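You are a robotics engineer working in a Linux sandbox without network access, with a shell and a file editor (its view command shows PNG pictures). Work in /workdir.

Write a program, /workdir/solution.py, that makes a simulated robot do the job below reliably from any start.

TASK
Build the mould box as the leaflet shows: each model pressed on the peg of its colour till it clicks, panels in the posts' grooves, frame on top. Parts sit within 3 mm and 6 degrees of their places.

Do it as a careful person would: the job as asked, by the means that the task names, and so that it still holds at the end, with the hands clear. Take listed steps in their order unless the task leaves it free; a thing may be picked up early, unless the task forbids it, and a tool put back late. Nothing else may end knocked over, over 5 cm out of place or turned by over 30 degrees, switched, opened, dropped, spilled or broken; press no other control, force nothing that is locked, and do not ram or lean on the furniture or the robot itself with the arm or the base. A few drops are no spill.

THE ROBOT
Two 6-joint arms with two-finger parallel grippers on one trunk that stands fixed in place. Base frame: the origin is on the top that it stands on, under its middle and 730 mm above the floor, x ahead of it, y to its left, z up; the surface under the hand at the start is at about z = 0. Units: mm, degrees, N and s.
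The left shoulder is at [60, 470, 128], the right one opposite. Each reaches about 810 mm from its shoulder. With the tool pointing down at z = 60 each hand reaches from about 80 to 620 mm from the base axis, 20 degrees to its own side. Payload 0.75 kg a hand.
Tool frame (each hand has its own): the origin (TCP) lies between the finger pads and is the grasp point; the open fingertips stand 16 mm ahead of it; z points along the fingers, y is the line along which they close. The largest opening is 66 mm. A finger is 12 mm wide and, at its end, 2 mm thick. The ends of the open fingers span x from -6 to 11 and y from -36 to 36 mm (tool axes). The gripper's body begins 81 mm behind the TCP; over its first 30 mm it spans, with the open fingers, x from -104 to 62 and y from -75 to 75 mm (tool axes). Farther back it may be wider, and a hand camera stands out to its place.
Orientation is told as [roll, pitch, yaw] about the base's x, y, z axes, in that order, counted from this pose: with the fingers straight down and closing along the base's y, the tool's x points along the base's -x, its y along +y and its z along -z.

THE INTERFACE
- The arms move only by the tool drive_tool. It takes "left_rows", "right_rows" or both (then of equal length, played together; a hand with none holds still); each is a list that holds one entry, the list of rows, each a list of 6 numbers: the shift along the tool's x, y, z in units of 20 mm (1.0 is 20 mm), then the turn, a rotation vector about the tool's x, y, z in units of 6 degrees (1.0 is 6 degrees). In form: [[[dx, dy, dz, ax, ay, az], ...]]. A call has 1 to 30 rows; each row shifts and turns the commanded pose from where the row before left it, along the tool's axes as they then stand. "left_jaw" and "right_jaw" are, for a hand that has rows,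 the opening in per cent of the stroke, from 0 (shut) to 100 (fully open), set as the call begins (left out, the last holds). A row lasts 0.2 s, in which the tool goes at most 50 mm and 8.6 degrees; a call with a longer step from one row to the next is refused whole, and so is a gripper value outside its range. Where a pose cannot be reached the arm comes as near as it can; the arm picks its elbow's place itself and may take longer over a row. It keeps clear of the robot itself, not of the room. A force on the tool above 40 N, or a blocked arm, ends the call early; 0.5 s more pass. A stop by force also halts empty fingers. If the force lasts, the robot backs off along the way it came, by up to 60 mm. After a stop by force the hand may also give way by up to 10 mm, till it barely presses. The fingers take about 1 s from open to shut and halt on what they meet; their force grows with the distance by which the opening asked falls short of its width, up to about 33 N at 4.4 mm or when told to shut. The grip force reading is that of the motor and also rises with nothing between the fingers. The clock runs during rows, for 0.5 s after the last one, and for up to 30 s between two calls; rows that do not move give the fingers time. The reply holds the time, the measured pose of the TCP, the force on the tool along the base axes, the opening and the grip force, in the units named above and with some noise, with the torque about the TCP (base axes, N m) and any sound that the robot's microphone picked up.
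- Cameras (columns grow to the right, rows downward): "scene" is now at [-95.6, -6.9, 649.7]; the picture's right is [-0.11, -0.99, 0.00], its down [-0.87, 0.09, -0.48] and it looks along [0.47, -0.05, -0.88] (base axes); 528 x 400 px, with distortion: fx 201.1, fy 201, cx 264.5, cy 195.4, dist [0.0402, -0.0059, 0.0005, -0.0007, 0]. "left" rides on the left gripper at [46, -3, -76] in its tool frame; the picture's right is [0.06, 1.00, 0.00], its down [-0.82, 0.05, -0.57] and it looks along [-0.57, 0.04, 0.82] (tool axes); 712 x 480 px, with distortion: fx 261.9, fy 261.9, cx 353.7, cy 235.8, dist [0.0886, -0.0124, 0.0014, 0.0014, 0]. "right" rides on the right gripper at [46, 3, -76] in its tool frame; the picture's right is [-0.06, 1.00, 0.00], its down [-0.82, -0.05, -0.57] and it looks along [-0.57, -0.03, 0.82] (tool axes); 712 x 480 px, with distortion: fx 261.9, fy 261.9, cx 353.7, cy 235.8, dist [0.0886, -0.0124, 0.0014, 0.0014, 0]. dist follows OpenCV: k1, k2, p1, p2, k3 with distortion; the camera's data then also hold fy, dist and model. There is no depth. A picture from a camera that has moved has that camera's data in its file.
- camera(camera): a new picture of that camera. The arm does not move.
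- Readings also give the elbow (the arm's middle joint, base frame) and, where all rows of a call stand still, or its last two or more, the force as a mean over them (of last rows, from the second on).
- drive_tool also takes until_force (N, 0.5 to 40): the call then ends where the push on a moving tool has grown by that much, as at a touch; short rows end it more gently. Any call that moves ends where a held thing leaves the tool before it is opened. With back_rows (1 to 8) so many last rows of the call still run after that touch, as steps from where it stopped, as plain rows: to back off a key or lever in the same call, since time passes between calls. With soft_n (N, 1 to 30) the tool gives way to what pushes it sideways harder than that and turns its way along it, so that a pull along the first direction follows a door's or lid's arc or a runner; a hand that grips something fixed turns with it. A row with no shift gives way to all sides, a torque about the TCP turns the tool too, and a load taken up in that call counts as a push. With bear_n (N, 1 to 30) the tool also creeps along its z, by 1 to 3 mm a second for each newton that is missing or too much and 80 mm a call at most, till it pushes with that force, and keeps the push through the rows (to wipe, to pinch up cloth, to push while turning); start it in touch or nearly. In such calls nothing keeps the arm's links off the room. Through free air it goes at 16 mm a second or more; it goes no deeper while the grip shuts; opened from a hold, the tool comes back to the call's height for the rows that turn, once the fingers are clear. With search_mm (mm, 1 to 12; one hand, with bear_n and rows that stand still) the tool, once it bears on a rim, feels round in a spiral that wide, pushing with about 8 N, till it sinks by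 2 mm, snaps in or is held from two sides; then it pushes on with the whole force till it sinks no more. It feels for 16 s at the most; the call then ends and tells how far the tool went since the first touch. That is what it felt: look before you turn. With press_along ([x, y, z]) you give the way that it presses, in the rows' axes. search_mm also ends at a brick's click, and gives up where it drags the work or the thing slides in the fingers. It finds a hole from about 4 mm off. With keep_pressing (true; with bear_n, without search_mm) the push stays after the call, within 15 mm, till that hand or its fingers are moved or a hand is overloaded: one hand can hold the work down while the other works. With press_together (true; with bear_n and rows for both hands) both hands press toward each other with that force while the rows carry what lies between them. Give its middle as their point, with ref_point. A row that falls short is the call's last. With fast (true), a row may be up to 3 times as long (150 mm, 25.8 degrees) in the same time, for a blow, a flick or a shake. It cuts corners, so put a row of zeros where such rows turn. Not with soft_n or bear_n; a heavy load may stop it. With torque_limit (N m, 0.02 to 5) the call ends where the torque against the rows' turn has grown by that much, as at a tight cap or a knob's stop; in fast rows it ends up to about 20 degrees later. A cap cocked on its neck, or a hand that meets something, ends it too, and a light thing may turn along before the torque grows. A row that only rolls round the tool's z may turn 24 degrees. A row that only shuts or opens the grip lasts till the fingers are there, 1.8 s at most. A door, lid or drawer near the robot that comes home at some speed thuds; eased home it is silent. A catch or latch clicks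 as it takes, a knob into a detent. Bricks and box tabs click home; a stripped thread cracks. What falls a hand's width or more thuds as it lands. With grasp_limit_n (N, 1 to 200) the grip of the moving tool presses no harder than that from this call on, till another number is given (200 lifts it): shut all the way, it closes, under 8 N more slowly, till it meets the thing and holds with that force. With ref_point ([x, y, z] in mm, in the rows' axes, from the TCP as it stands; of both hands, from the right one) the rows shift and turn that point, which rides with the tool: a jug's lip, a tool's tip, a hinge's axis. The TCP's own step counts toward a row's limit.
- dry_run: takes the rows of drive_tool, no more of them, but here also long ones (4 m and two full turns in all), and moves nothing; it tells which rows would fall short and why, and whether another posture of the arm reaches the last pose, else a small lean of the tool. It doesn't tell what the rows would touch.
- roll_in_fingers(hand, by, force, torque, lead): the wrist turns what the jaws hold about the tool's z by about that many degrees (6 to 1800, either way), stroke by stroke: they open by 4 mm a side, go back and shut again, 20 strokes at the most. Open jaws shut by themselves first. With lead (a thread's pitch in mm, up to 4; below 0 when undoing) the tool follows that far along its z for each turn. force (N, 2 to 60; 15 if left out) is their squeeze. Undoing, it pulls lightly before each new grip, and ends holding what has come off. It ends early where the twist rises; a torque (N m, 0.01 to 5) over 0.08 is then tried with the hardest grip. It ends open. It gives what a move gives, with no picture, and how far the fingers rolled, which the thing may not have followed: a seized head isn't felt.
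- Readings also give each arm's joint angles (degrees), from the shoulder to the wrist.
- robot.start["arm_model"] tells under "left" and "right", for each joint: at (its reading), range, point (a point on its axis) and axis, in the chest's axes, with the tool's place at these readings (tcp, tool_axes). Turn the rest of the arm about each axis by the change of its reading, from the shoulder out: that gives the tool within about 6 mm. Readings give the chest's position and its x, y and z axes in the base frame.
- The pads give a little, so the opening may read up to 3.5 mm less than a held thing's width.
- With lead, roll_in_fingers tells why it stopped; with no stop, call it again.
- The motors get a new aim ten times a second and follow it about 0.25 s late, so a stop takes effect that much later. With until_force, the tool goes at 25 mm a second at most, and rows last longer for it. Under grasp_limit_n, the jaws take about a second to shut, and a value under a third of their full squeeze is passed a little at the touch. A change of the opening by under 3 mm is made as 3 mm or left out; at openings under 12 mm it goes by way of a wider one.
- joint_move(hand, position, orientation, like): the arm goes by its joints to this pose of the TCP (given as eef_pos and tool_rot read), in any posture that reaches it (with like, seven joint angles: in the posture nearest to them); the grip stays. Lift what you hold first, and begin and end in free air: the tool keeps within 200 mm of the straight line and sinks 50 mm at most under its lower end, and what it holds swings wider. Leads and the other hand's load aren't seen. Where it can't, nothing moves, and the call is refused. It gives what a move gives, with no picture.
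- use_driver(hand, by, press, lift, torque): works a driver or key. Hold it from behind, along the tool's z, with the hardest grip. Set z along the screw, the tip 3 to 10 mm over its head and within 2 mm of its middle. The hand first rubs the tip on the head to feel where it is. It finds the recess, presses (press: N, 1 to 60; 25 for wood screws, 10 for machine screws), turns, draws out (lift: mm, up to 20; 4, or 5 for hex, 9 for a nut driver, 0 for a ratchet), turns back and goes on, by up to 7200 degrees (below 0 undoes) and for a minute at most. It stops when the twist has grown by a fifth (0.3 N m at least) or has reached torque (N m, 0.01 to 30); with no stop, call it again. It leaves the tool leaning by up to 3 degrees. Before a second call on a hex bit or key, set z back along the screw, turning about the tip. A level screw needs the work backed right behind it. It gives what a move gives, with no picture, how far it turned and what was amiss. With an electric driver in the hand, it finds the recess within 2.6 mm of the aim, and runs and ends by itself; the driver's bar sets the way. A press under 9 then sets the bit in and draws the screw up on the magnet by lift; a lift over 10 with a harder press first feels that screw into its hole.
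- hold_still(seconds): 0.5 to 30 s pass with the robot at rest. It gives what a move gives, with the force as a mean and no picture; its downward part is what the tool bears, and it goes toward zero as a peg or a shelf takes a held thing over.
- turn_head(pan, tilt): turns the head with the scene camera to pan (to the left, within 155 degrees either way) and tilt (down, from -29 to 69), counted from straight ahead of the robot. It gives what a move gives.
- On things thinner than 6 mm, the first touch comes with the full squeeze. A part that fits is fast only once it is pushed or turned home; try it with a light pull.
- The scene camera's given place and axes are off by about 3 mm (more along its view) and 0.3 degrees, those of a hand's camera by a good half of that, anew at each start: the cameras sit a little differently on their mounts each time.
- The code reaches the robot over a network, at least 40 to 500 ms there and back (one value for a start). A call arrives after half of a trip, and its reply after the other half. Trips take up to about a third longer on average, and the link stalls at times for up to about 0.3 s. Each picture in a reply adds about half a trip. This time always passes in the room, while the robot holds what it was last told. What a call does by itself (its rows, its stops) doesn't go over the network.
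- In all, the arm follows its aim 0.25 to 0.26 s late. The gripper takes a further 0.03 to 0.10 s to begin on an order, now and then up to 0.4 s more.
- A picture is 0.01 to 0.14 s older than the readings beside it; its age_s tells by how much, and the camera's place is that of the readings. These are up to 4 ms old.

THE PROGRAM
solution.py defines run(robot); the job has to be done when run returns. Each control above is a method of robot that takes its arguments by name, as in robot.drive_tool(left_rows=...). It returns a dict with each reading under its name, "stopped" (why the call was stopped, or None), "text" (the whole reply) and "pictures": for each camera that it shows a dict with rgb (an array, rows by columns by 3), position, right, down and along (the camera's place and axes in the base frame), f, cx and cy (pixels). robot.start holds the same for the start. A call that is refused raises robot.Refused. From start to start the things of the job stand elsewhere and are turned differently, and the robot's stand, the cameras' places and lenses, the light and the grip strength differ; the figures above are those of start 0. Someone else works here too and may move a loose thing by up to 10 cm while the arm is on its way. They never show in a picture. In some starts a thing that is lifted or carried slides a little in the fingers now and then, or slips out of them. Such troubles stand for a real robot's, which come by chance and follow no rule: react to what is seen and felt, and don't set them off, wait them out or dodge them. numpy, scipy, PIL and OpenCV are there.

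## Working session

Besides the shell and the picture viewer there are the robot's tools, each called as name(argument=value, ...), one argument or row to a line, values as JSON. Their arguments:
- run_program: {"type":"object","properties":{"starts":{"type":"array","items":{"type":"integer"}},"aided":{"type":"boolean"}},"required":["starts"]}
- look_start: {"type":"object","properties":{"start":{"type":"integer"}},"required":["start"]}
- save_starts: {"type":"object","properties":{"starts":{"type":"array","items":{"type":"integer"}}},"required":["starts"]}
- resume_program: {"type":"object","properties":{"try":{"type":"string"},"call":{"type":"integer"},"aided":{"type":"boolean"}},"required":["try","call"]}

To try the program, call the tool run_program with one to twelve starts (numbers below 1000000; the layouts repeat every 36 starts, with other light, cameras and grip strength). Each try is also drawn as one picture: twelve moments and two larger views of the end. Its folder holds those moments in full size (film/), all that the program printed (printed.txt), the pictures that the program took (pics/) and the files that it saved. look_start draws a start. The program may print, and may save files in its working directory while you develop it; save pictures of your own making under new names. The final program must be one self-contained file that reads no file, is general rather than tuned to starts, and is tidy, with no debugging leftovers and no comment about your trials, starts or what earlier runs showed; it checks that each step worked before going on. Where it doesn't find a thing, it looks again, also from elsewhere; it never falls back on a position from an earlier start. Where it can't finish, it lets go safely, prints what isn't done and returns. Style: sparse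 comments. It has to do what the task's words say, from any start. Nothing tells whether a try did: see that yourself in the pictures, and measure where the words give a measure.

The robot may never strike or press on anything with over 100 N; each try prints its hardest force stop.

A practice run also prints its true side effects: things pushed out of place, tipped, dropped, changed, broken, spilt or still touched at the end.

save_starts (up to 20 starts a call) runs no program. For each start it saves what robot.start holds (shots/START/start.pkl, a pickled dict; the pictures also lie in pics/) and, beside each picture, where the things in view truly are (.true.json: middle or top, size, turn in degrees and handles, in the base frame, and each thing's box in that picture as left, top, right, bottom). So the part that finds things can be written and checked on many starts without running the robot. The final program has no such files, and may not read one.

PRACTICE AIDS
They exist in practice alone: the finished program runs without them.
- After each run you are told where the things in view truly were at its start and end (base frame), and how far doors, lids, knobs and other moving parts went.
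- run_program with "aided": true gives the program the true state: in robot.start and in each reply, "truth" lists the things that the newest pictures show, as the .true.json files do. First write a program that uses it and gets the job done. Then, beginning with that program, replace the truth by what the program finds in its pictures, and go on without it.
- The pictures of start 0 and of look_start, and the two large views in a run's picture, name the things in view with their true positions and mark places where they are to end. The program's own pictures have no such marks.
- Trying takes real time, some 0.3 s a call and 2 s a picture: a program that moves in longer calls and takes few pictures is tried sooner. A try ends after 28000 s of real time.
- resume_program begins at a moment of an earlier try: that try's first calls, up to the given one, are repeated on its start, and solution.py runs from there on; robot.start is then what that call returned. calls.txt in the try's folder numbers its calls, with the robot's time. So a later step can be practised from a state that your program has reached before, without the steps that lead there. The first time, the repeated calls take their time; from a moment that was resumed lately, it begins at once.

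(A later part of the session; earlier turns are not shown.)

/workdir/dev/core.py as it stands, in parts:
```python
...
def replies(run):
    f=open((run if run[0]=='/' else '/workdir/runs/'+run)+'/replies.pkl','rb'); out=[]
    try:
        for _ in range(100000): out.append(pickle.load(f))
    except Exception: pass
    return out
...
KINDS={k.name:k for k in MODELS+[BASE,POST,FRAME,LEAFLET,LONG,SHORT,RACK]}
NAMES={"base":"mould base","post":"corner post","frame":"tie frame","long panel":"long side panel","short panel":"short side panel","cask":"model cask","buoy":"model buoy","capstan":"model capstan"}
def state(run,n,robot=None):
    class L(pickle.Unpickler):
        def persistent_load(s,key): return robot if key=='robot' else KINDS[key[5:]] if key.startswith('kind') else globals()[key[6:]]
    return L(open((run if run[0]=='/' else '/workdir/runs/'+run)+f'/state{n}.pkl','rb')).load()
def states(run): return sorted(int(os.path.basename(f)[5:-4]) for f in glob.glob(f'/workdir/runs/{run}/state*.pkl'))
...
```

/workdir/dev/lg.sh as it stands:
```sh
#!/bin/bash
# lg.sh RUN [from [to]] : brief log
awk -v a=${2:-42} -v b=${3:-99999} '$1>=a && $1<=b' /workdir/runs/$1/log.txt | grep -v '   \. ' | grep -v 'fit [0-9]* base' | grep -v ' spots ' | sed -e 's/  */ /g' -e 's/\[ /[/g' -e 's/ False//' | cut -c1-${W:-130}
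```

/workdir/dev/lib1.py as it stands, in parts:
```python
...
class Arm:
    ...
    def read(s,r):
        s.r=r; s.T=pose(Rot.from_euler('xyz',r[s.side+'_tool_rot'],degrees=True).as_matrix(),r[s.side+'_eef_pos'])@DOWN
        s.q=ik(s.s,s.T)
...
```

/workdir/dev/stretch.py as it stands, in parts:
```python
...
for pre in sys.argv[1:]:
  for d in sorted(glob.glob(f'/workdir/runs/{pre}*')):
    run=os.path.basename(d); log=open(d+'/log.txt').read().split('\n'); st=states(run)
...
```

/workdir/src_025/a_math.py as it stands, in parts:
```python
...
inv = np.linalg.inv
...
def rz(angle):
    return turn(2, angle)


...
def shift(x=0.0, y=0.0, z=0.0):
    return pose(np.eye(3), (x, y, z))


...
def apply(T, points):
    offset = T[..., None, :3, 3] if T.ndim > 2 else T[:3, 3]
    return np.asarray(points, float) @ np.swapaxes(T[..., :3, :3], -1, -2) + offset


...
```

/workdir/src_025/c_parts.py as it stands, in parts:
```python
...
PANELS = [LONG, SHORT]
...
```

View /workdir/view/a.png

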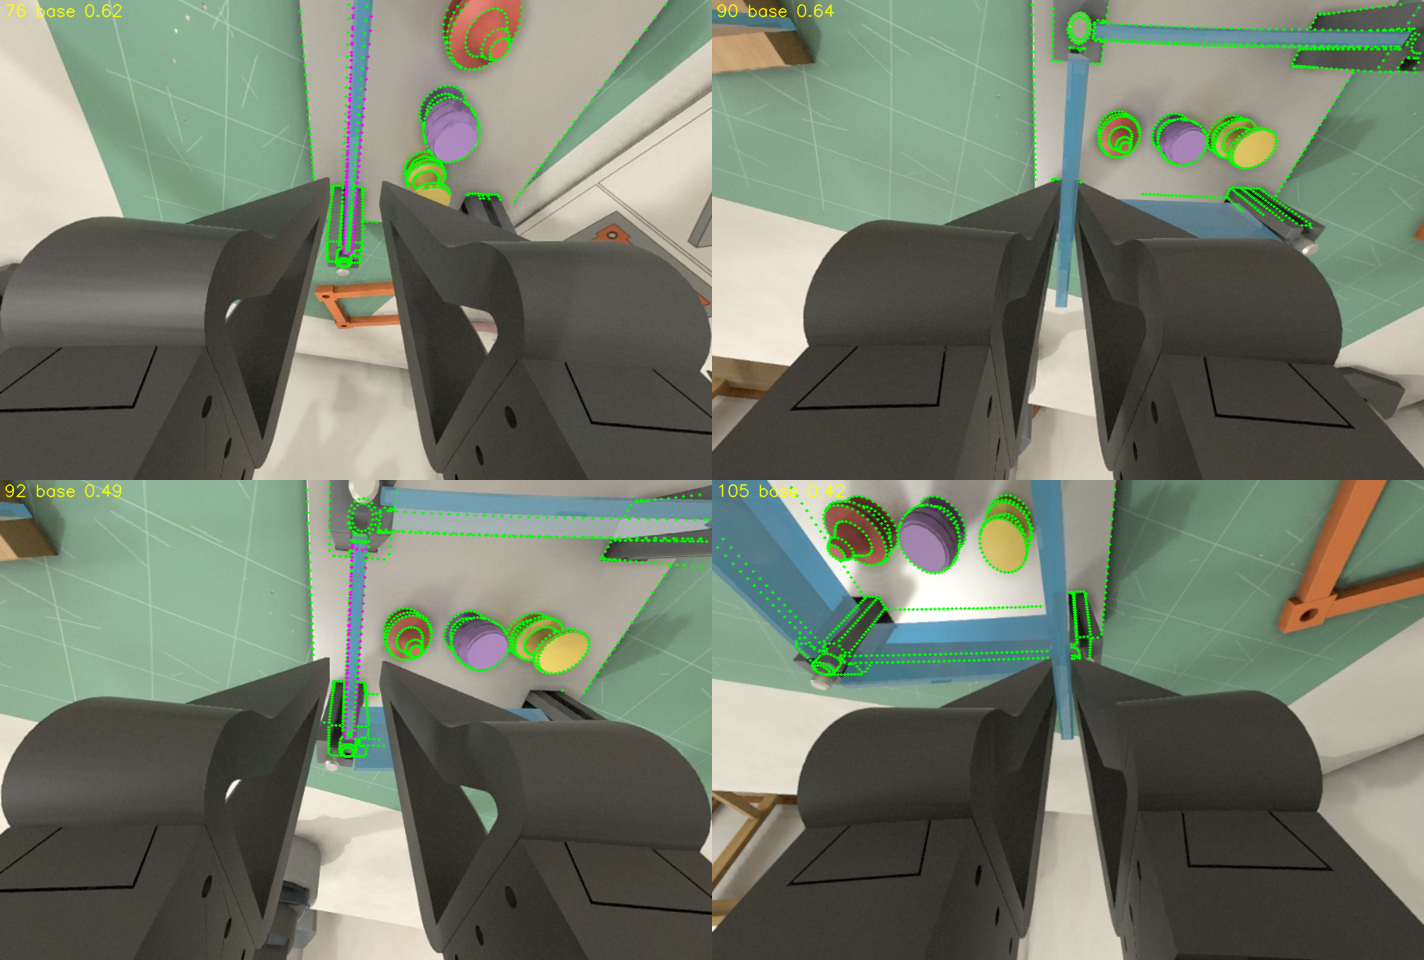

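```bash
cd /workdir/dev && cat > walls.py <<'E'
# walls.py RUN from to: true posts and panels in the base's frame at each picture
from core import *
run=sys.argv[1]; R=replies(run); B=None; last={}
for c,r in enumerate(R):
    if not c or r[0]!='camera' or not r[2].get('truth'): continue
    tr=r[2]['truth']
    for t in tr:
        if t['name']=='mould base': B=shift(*t['centre'][:2],16)@rz(t['yaw'])
    if not int(sys.argv[2])<=c<=int(sys.argv[3]): continue
    out=[]
    for t in tr:
        if any(k in t['name'] for k in ('post','panel','frame')):
            p=apply(inv(B),t['centre'])
            if abs(p[0])<90 and abs(p[1])<70:
                key=(t['name'][:2] if 'post' not in t['name'] else 'P',round(p[0]/70),round(p[1]/50))
                val=(round(p[0]-70*key[1]),round(p[1]-50*key[2]),round(p[2]-26),t['tilt'],round(t['foot_top_z'][0]))
                if key not in last or np.abs(np.subtract(last[key],val)).max()>1: out.append(f'{key[0]}({key[1]},{key[2]}) d{val[:3]} tilt {val[3]} foot {val[4]}'.replace(', ',',')); last[key]=val
    if out: print(c,' | '.join(out))
E
python3 walls.py 025_start32 233 360; awk '$1>=250 && $1<=258' ../runs/025_start32/log.txt | grep -v "\. short" | sed -e 's/  */ /g' | cut -c1-120
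```

```text
233 P(1,1) d(0,0,0) tilt 0 foot 6 | P(1,-1) d(0,-1,0) tilt 0 foot 6 | P(-1,1) d(0,-1,0) tilt 0 foot 6 | P(-1,-1) d(0,0,0) tilt 0 foot 6
245 lo(0,-1) d(6,0,76) tilt 0 foot 92
254 P(1,-1) d(4,-1,0) tilt 6 foot 6 | lo(0,-1) d(0,1,34) tilt 1 foot 50
259 P(1,-1) d(5,0,1) tilt 8 foot 6 | P(-1,-1) d(-4,0,1) tilt 8 foot 6 | lo(0,-1) d(-2,1,9) tilt 1 foot 24
272 lo(0,1) d(6,0,71) tilt 0 foot 87
278 lo(0,1) d(0,0,39) tilt 1 foot 55 | lo(0,-1) d(-2,1,11) tilt 0 foot 27
283 lo(0,1) d(0,-1,0) tilt 0 foot 16
294 sh(-1,0) d(-1,-2,70) tilt 0 foot 86
300 P(-1,1) d(0,1,0) tilt 2 foot 6 | P(-1,-1) d(-4,-3,2) tilt 9 foot 6 | sh(-1,0) d(-1,1,34) tilt 0 foot 50 | lo(0,-1) d(-2,-2,12) tilt 4 foot 27
305 P(1,1) d(0,3,0) tilt 5 foot 6 | P(-1,1) d(0,4,1) tilt 7 foot 6 | P(-1,-1) d(-3,-5,2) tilt 12 foot 6 | sh(-1,0) d(1,2,10) tilt 0 foot 26 | lo(0,1) d(0,3,0) tilt 6 foot 16 | lo(0,-1) d(-2,-4,12) tilt 9 foot 27
316 sh(0,0) d(27,8,206) tilt 72 foot 199
327 sh(1,0) d(-5,8,76) tilt 180 foot 92
334 sh(1,0) d(-5,7,73) tilt 180 foot 89
340 P(1,1) d(-1,3,1) tilt 7 foot 6 | P(1,-1) d(5,-3,2) tilt 9 foot 6 | sh(1,0) d(0,6,37) tilt 180 foot 53 | lo(0,1) d(0,3,-1) tilt 8 foot 16
345 P(1,1) d(-1,4,1) tilt 9 foot 6 | P(1,-1) d(4,-5,2) tilt 12 foot 6 | sh(1,0) d(-1,3,10) tilt 179 foot 26 | sh(-1,0) d(0,2,12) tilt 1 foot 27 | lo(0,-1) d(-2,-6,12) tilt 10 foot 28
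 250 598.5 . l 4 [286.1 -48.6 119.8] F [ 0.4 -3.5 -0.8] w 3.80 
 250 598.5 hover -63.50 [-0.25 0.94 1.71 -0.14 0.14 -0.18]
 251 605.4 . l 33 [284.4 -43.2 109.6] F [-5.5 11.6 -2.2] w 3.80 
 252 606.6 . l 33 [284.2 -42.9 109.7] F [-2.8 6.1 -3. ] w 3.80 
 252 606.6 levelled [-1.73 6.31 46.62 0.01 -0.02 -0.03] [-2.8 6.1 -3. ]
 253 610.9 . l 18 [288.1 -48.5 96.8] F [ 3.8 -6.7 1.5] w 3.80 
 253 610.9 centred [ 2.19 0.68 33.7 -0.06 -0.09 0.03] [ 3.8 -6.7 1.5]
 254 610.9 fit 75 held long panel 0.89 718 [14.01 0.69 46.1 ] [0.03 0. 0.04] [-0.02 -0.05 -0.03] 
 255 614.3 . l 11 [287.3 -47. 70.8] F [-0.9 3.4 11.5] w 3.80 
 255 614.3 entered 0 [ 1.34 2.18 7.62 -0.05 -0.02 0.21] [-0.9 3.4 11.5] False
 256 615.7 . l 4 [287.3 -46.9 70.9] F [-0.61 -0.52 1.43] w 3.80 
 257 616.8 . l 1 [287.4 -46.9 71.1] F [ 0.67 -2.08 -0.38] w 19.80 
 258 618.8 . l 7 [288.4 -46.4 105. ] F [-1.1 0.5 -2.3] w 19.80 
```

```bash
cd /workdir && W=150 dev/lg.sh 025_start16 230 520 | grep -E "entered|TROUBLE|seated|plan|centred|levelled|SLID|offered" | head -60; cd dev; python3 walls.py 025_start16 200 520
```

```text
 233 597.9 plan post 0.21 1 1 [273.5 -93.57 6. ] lean 0.16 0.00 None
 249 649.3 entered 0 [1.31 1.34 -1.56 0.12 -0.24 -0. ] [0.1 -0.3 2.3]
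 253 654.1 fit 72 seated post 0.68 633 [273.38 -96.34 4.3 ] [-0.04 -0.21 -1.96 -0.14 -0.75 0.67]
 253 654.1 plan long panel 0.04 -1 0 [261.64 -27.11 16. ] lean 0.00 0.00 None
 269 701.3 levelled [-1.3 6.62 46.12 -0.29 -0.14 -0.28] [0.8 -2. -0.4]
 270 705.8 centred [-1.1 0.41 33.32 -0.15 0.11 -0.1 ] [-3.4 7.2 -3.9]
 272 709.5 entered 0 [0.09 -0.39 -1.1 -0.11 -0.01 0.02] [3.9 -8.1 4. ]
 276 714.3 fit 79 seated long panel 0.93 545 [261.47 -25.43 13.79] [-0.03 -0.01 -2.83 -0.51 -0.02 0.02]
 276 714.3 plan long panel 0.38 -1 1 [360.01 -8.22 16. ] lean 14.83 15.00 None
 290 756.5 levelled [-1.23 5.4 46.37 -0.22 0.18 -0.12] [4. -5.2 -0.6]
 291 760.7 centred [0.22 0.38 33.56 -0.04 0.18 -0.22] [1.5 -1.7 -0.5]
 293 764.4 entered 0 [-0.08 -0.65 0.04 -0.27 -0.18 -0.14] [0.9 -0.8 -0.1]
 297 769.2 fit 86 seated long panel 0.97 476 [359.98 -8.1 14.97] [-0.03 -0. -0.77 0.03 -0.04 -0.17]
 297 769.2 plan short panel 0.15 -1 0 [298.68 52.23 16. ] lean 0.18 0.00 None
 309 802.5 levelled [5.99 1.11 44.28 -0.03 -0. 0.05] [1.9 -3.7 -0.1]
 310 806.8 centred [-0.01 0.44 32.18 0.12 0.06 -0.04] [0.6 -0.9 -1.3]
 312 810.3 entered 0 [0.27 -0.8 -0.27 -0.14 -0.01 -0.14] [3.5 -5.1 5.1]
 316 815.1 fit 93 seated short panel 0.89 605 [298.72 52.25 16.93] [-0.16 -0.3 -0.17 -0.3 -0.03 0.11]
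 316 815.1 plan short panel 5.54 1 1 [322.4 -85.47 16. ] lean 41.87 42.00 None
 334 866.0 levelled [1.73 3.59 45.95 0.22 0.22 0.34] [-5.8 -1.5 -0.4]
 335 870.0 centred [0.59 -1.26 31.77 -0.31 0.01 -0.24] [-1.3 -1.1 -4. ]
 336 870.0 fit 98 held short panel 0.79 362 [30.13 0.04 36.11] [0.2 0.09 0.06] [0.11 -1.05 -0.08] SLID
 337 873.4 entered 0 [0.41 1.75 11.3 0.67 -1.11 -0.09] [-10.2 -8. 13.5]
 340 878.1 fit 99 held short panel 0.86 504 [32.77 -0.16 35.93] [1.38 -0.07 1.01] [0.5 3.82 0.12] SLID
 343 890.5 levelled [-5.96 -0.48 44.88 0.14 -0.23 -0.11] [-0.5 0.8 -2. ]
 344 894.9 centred [3.46 2.75 41.71 0.97 -0.97 -0.03] [-0.8 3. 5.1]
 344 894.9 entered 1 [3.46 2.75 41.71 0.97 -0.97 -0.03] [-0.8 3. 5.1]
 347 898.6 fit 101 held short panel 0.77 517 [36.19 -0.2 37.94] [3.54 -0.17 1.89] [0.01 -0.38 0.42] SLID
 351 912.8 levelled [5.93 2.24 44.35 0.08 -0.07 -0.09] [-2.5 -2.4 -2. ]
 352 917.2 centred [3.07 2.76 40.3 0.56 -1.08 0.11] [-0.6 3.8 4.5]
 352 917.2 entered 2 [3.07 2.76 40.3 0.56 -1.08 0.11] [-0.6 3.8 4.5]
 359 934.5 levelled [-5.1 0.58 46.5 0.54 -0.36 -0.34] [0.8 1.7 -0.7]
 360 938.6 centred [2.22 1.89 39.85 0.61 -0.92 0.1 ] [-1.9 -2.7 2.6]
 362 942.5 entered 3 [3.07 5.1 14.77 1.71 -1.73 -0.14] [-7.1 -5.3 12.3]
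 369 961.3 levelled [7.46 0.49 43.91 -0.09 -0.01 -0.16] [-0.3 -2.6 -3.1]
 370 965.5 centred [1.02 0.15 33.63 -0.04 -0.39 -0.14] [1.1 1.9 -2.2]
 372 969.1 entered 4 [4.28 3.87 15.23 1.39 -1.65 0.02] [-3.5 -3.8 12.6]
 375 973.8 fit 109 held short panel 0.80 720 [9.9 -0.44 49.98] [-8.66 -0.4 4.63] [0.23 -43.26 -0.23] SLID
 379 990.1 levelled [-6.71 -2.03 46.27 0.07 -0.27 0.23] [-0.3 -1.4 -1.2]
 380 994.4 centred [1.49 1.64 39.49 0.79 -0.64 -0.09] [-0.8 0.3 4.2]
 382 998.2 entered 5 [-0.11 4.1 15.98 1.51 -0.84 -0.29] [-5.5 -4.1 15.5]
 384 1002.7 !! TROUBLE Trouble the short panel won't go into its place
 384 1002.7 plan short panel 10.95 1 None [358.32 20.64 276.29] lean 4.18 98.38 68.45
 384 1002.7 plan short panel 10.95 1 None [358.32 20.64 276.29] lean 4.18 98.38 68.45
 389 1017.8 fit 113 offered 0.49 614 [18. -0.26 19.57] [1.09 0.53 -4.01 0.04 -0.88 -2.25]
 397 1031.6 plan short panel 5.88 -1 None [358.32 20.64 276.29] lean 67.54 68.79 96.62
 402 1046.7 fit 115 offered 0.35 536 [-19.95 -1.58 84.94] [4.15 4.99 0.05 -0.01 0.76 0.02]
 410 1060.7 plan short panel 0.61 1 1 [324.82 -87.85 16. ] lean 96.85 0.48 None
 414 1078.4 fit 116 held short panel 0.75 630 [-5.53 -0.56 53.85] [3.68 -0.34 7.22] [0.53 19.24 0.12] SLID
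 418 1093.1 levelled [-6.76 -0.85 47.67 0.09 -0.41 0.33] [-9.1 -10.1 -0.9]
 419 1097.5 centred [-0.51 1.26 32.85 0.01 -0.26 0.07] [-3.8 -4. -0.2]
 421 1100.8 entered 0 [-1.86 1.75 4.03 0.36 -0.07 -0.27] [-7.4 -7.6 2.6]
 427 1108.8 fit 120 seated short panel 0.63 374 [323.92 -86.64 19.16] [-0.3 1.53 2.86 0.25 -1.33 -0.56]
 430 1118.2 !! TROUBLE Lost the base isn't where it was
 433 1125.8 plan frame 0.00 1 0 [311.77 -19.29 68. ] lean 0.00 0.00 None
 450 1168.0 entered 0 [1.15 2.71 10.09 0.6 -0.36 -0.23] [0.9 0.9 5.6]
 461 1187.4 entered 1 [0.36 1.16 10.38 0.52 -0.46 -0.08] [-0.2 -1.8 0.9]
 470 1204.1 entered 2 [0.4 1.7 9.59 0.65 -0.31 -0.26] [1.4 4.6 4.1]
 482 1225.1 entered 3 [0.78 2.5 10.43 0.68 -0.28 -0.03] [-0.7 -2.4 0.7]
 493 1244.8 entered 4 [-0. 1.41 9.72 0.73 -0.4 0.12] [5.4 9.9 8.6]
206 P(-1,-1) d(0,-1,0) tilt 0 foot 6 | P(-1,1) d(0,0,0) tilt 0 foot 6
218 P(1,1) d(-1,1,88) tilt 1 foot 94
220 P(1,1) d(-3,0,34) tilt 1 foot 40
229 P(1,1) d(0,1,0) tilt 0 foot 6
243 P(1,-1) d(-3,5,88) tilt 0 foot 94
245 P(1,-1) d(-1,3,32) tilt 0 foot 38
253 P(1,-1) d(1,1,0) tilt 0 foot 6
264 lo(0,-1) d(0,-1,69) tilt 0 foot 85
271 P(-1,-1) d(-3,0,0) tilt 7 foot 6 | lo(0,-1) d(0,0,34) tilt 1 foot 51
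276 P(-1,-1) d(0,-1,0) tilt 0 foot 6 | lo(0,-1) d(1,0,0) tilt 0 foot 16
286 lo(0,1) d(0,0,71) tilt 0 foot 87
292 P(-1,1) d(-1,0,0) tilt 2 foot 6 | lo(0,1) d(-2,1,35) tilt 1 foot 51
297 P(-1,1) d(0,0,0) tilt 0 foot 6 | lo(0,1) d(-1,0,0) tilt 0 foot 16
305 sh(-1,0) d(-1,-1,74) tilt 1 foot 89
311 sh(-1,0) d(-1,-1,32) tilt 1 foot 48
316 sh(-1,0) d(0,-1,0) tilt 0 foot 16
330 sh(1,0) d(-5,2,69) tilt 0 foot 85
336 P(1,-1) d(0,-1,0) tilt 3 foot 6 | P(1,1) d(-1,2,0) tilt 4 foot 6 | P(-1,1) d(0,1,0) tilt 2 foot 6 | sh(1,0) d(-1,2,28) tilt 1 foot 44 | lo(0,-1) d(0,-1,0) tilt 2 foot 16 | lo(0,1) d(-1,2,0) tilt 3 foot 16
340 P(1,-1) d(0,0,0) tilt 0 foot 6 | P(1,1) d(0,4,1) tilt 7 foot 6 | P(-1,1) d(0,3,1) tilt 6 foot 6 | sh(1,0) d(-4,4,69) tilt 2 foot 84 | lo(0,-1) d(0,0,0) tilt 0 foot 16 | lo(0,1) d(-1,3,0) tilt 7 foot 16
347 P(1,1) d(0,0,0) tilt 0 foot 6 | P(-1,-1) d(-1,1,0) tilt 0 foot 6 | P(-1,1) d(-1,0,0) tilt 0 foot 6 | sh(1,0) d(-3,5,78) tilt 9 foot 88 | lo(0,1) d(0,0,0) tilt 0 foot 16
355 sh(1,0) d(-2,6,78) tilt 11 foot 87
361 P(1,1) d(-1,3,0) tilt 6 foot 6 | P(-1,1) d(0,2,0) tilt 3 foot 6 | sh(1,0) d(-1,4,45) tilt 10 foot 54 | lo(0,1) d(-1,2,0) tilt 4 foot 16
365 P(1,1) d(0,0,0) tilt 0 foot 6 | P(-1,1) d(0,0,0) tilt 0 foot 6 | sh(1,0) d(-4,10,80) tilt 42 foot 74 | lo(0,1) d(0,0,0) tilt 0 foot 16
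371 sh(1,0) d(-1,7,41) tilt 39 foot 35
375 sh(1,0) d(-2,12,81) tilt 50 foot 73
381 P(1,1) d(0,4,1) tilt 7 foot 6 | P(-1,1) d(0,3,0) tilt 5 foot 6 | sh(1,0) d(-1,5,44) tilt 12 foot 51 | lo(0,1) d(-1,3,0) tilt 6 foot 16
387 P(1,1) d(0,0,0) tilt 0 foot 6 | P(-1,1) d(0,0,0) tilt 0 foot 6 | sh(0,1) d(2,-2,239) tilt 136 foot 232 | lo(0,1) d(0,0,0) tilt 0 foot 16
400 sh(0,1) d(4,-3,234) tilt 134 foot 227
402 sh(0,1) d(-3,12,236) tilt 129 foot 228
414 sh(1,0) d(-1,12,68) tilt 15 foot 74
420 P(1,1) d(0,4,1) tilt 7 foot 6 | P(-1,1) d(0,2,0) tilt 5 foot 6 | sh(1,0) d(-1,7,34) tilt 5 foot 47 | lo(0,1) d(-1,3,0) tilt 6 foot 16
427 P(1,-1) d(0,-4,1) tilt 9 foot 6 | P(-1,-1) d(-1,-4,0) tilt 7 foot 6 | sh(1,0) d(-2,5,5) tilt 8 foot 16 | lo(0,-1) d(0,-4,0) tilt 8 foot 16
444 ti(0,0) d(-1,-1,61) tilt 0 foot 98
453 ti(0,0) d(-3,3,55) tilt 1 foot 90
464 ti(0,0) d(0,1,57) tilt 1 foot 93
485 ti(0,0) d(-2,2,56) tilt 0 foot 92
496 ti(0,0) d(1,0,56) tilt 1 foot 92
```

```bash
cd /workdir/dev && cat > pan.py <<'E'
from core import *
import re,collections
rows=[]
for pre in sys.argv[1:]:
  for d in sorted(glob.glob(f'/workdir/runs/{pre}*')):
    run=os.path.basename(d); log=open(d+'/log.txt').read().split('\n'); st=states(run); cur=None
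    for l in log:
        w=l.replace('[',' ').replace(']',' ').split()
        if len(w)>3 and w[2]=='entered':
            c=max(s for s in st if s<int(w[0]))
            if w[3]=='0':
                job=state(run,c); a=[a for a in job.arms if a.held][0]; th=a.held; cur=None
                if th.kind in PANELS:
                    H=inv(th.local); up=1 if H[2,2]<0 else -1
                    pinch=apply(H,[2.5,0,7]); lean=np.degrees(np.arctan2(H[0,2],abs(H[2,2])))
                    cur=[th.kind.name[0],round(abs(pinch[0])),round(abs(lean)),run[:3]+'/'+run[9:],[]]; rows.append(cur)
            if cur: cur[4].append(round(float(w[6])))
groups=collections.defaultdict(list)
for k,x,lean,run,z in rows: groups[(0 if x<9 else 18 if x<26 else 33, 0 if lean<22 else 30 if lean<36 else 42)].append((k,run,z))
for g,L in sorted(groups.items()):
    print(g,len(L),'bad:',*[f'{k}{run}{z}'.replace(' ','') for k,run,z in L if z[0]>3])
E
python3 pan.py 024 025; cd ..; W=170 dev/lg.sh 025_start26 330 440 | grep -vE "world|leaflet|fit [0-9]+ (frame|slotted)|==|handiest" | head -60
```

```text
(0, 0) 69 bad: l024/24[5,5,5,6,5,5] s024/24[5,5,4,4,4,4] s024/24[4,3,4,4,4,3] l024/29[42] l025/31[42,43,1] l025/32[8] s025/32[10]
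(0, 30) 11 bad: s024/3[10,0] l025/20[4]
(0, 42) 5 bad: s024/10[50,46,50] s025/16[11,42,40,15,15,16] l025/31[6]
(18, 0) 14 bad: s025/16[4] s025/26[34] s025/32[7]
(18, 30) 2 bad:
 331 925.4 levelled [-6.3 -1.04 45.15 -0.12 0.02 0.07] [2.6 3.9 1. ]
 332 929.7 centred [-0.86 -0.2 34.58 -0.06 0.21 0.01] [0.9 3.7 2.5]
 333 929.7 fit 98 held short panel 0.84 566 [0.5 -0.44 49.83] [-8.69 -0.16 12.1 ] [0.1 -48.65 -0.38] SLID
 333 929.7 entered 0 [-31.9 -1.64 34.17 -2.39 48.81 -0.12] [0.9 3.7 2.5]
 336 935.1 fit 99 held short panel 0.77 567 [0.53 -0.4 49.78] [0.03 0.03 -0.05] [-0. 0. -0.06] 
 336 935.1 !! TROUBLE Trouble the short panel sits badly in the fingers
 336 935.1 plan short panel 9.52 1 None [269.32 -37.91 278.34] lean 15.47 72.43 60.15
 336 935.1 plan short panel 9.15 1 None [237.02 -21.43 231.28] lean 15.47 49.04 42.13
 339 945.9 fit 101 held short panel 0.75 566 [0.43 -0.7 49.74] [-0.12 -0.23 -0.05] [0.11 0.04 0.1 ] 
 343 957.8 fit 102 offered 0.21 437 [24.22 -28.73 45. ] [4.66 -5.9 0.41 0.13 0.14 1.81]
 350 971.5 gripped 0.00 52.00 [-0.79 -0.49 -1.33 -0.34 0.18 0.39]
 352 976.0 !! TROUBLE Trouble the fingers missed the short panel
 352 976.0 plan short panel 9.53 1 None [335.34 90.15 267.46] lean 49.07 60.99 70.88
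 352 976.0 plan short panel 9.17 1 None [237.02 -21.43 231.28] lean 49.07 49.14 42.13
 355 987.4 !! TROUBLE Dropped the short panel slipped out of the fingers
 372 1035.7 !! TROUBLE Lost no short panel is in sight
 388 1083.9 !! TROUBLE Lost no short panel is in sight
 404 1131.8 !! TROUBLE Lost no short panel is in sight
 420 1175.9 !! TROUBLE Lost no short panel is in sight
 436 1224.0 !! TROUBLE Lost no short panel is in sight
```

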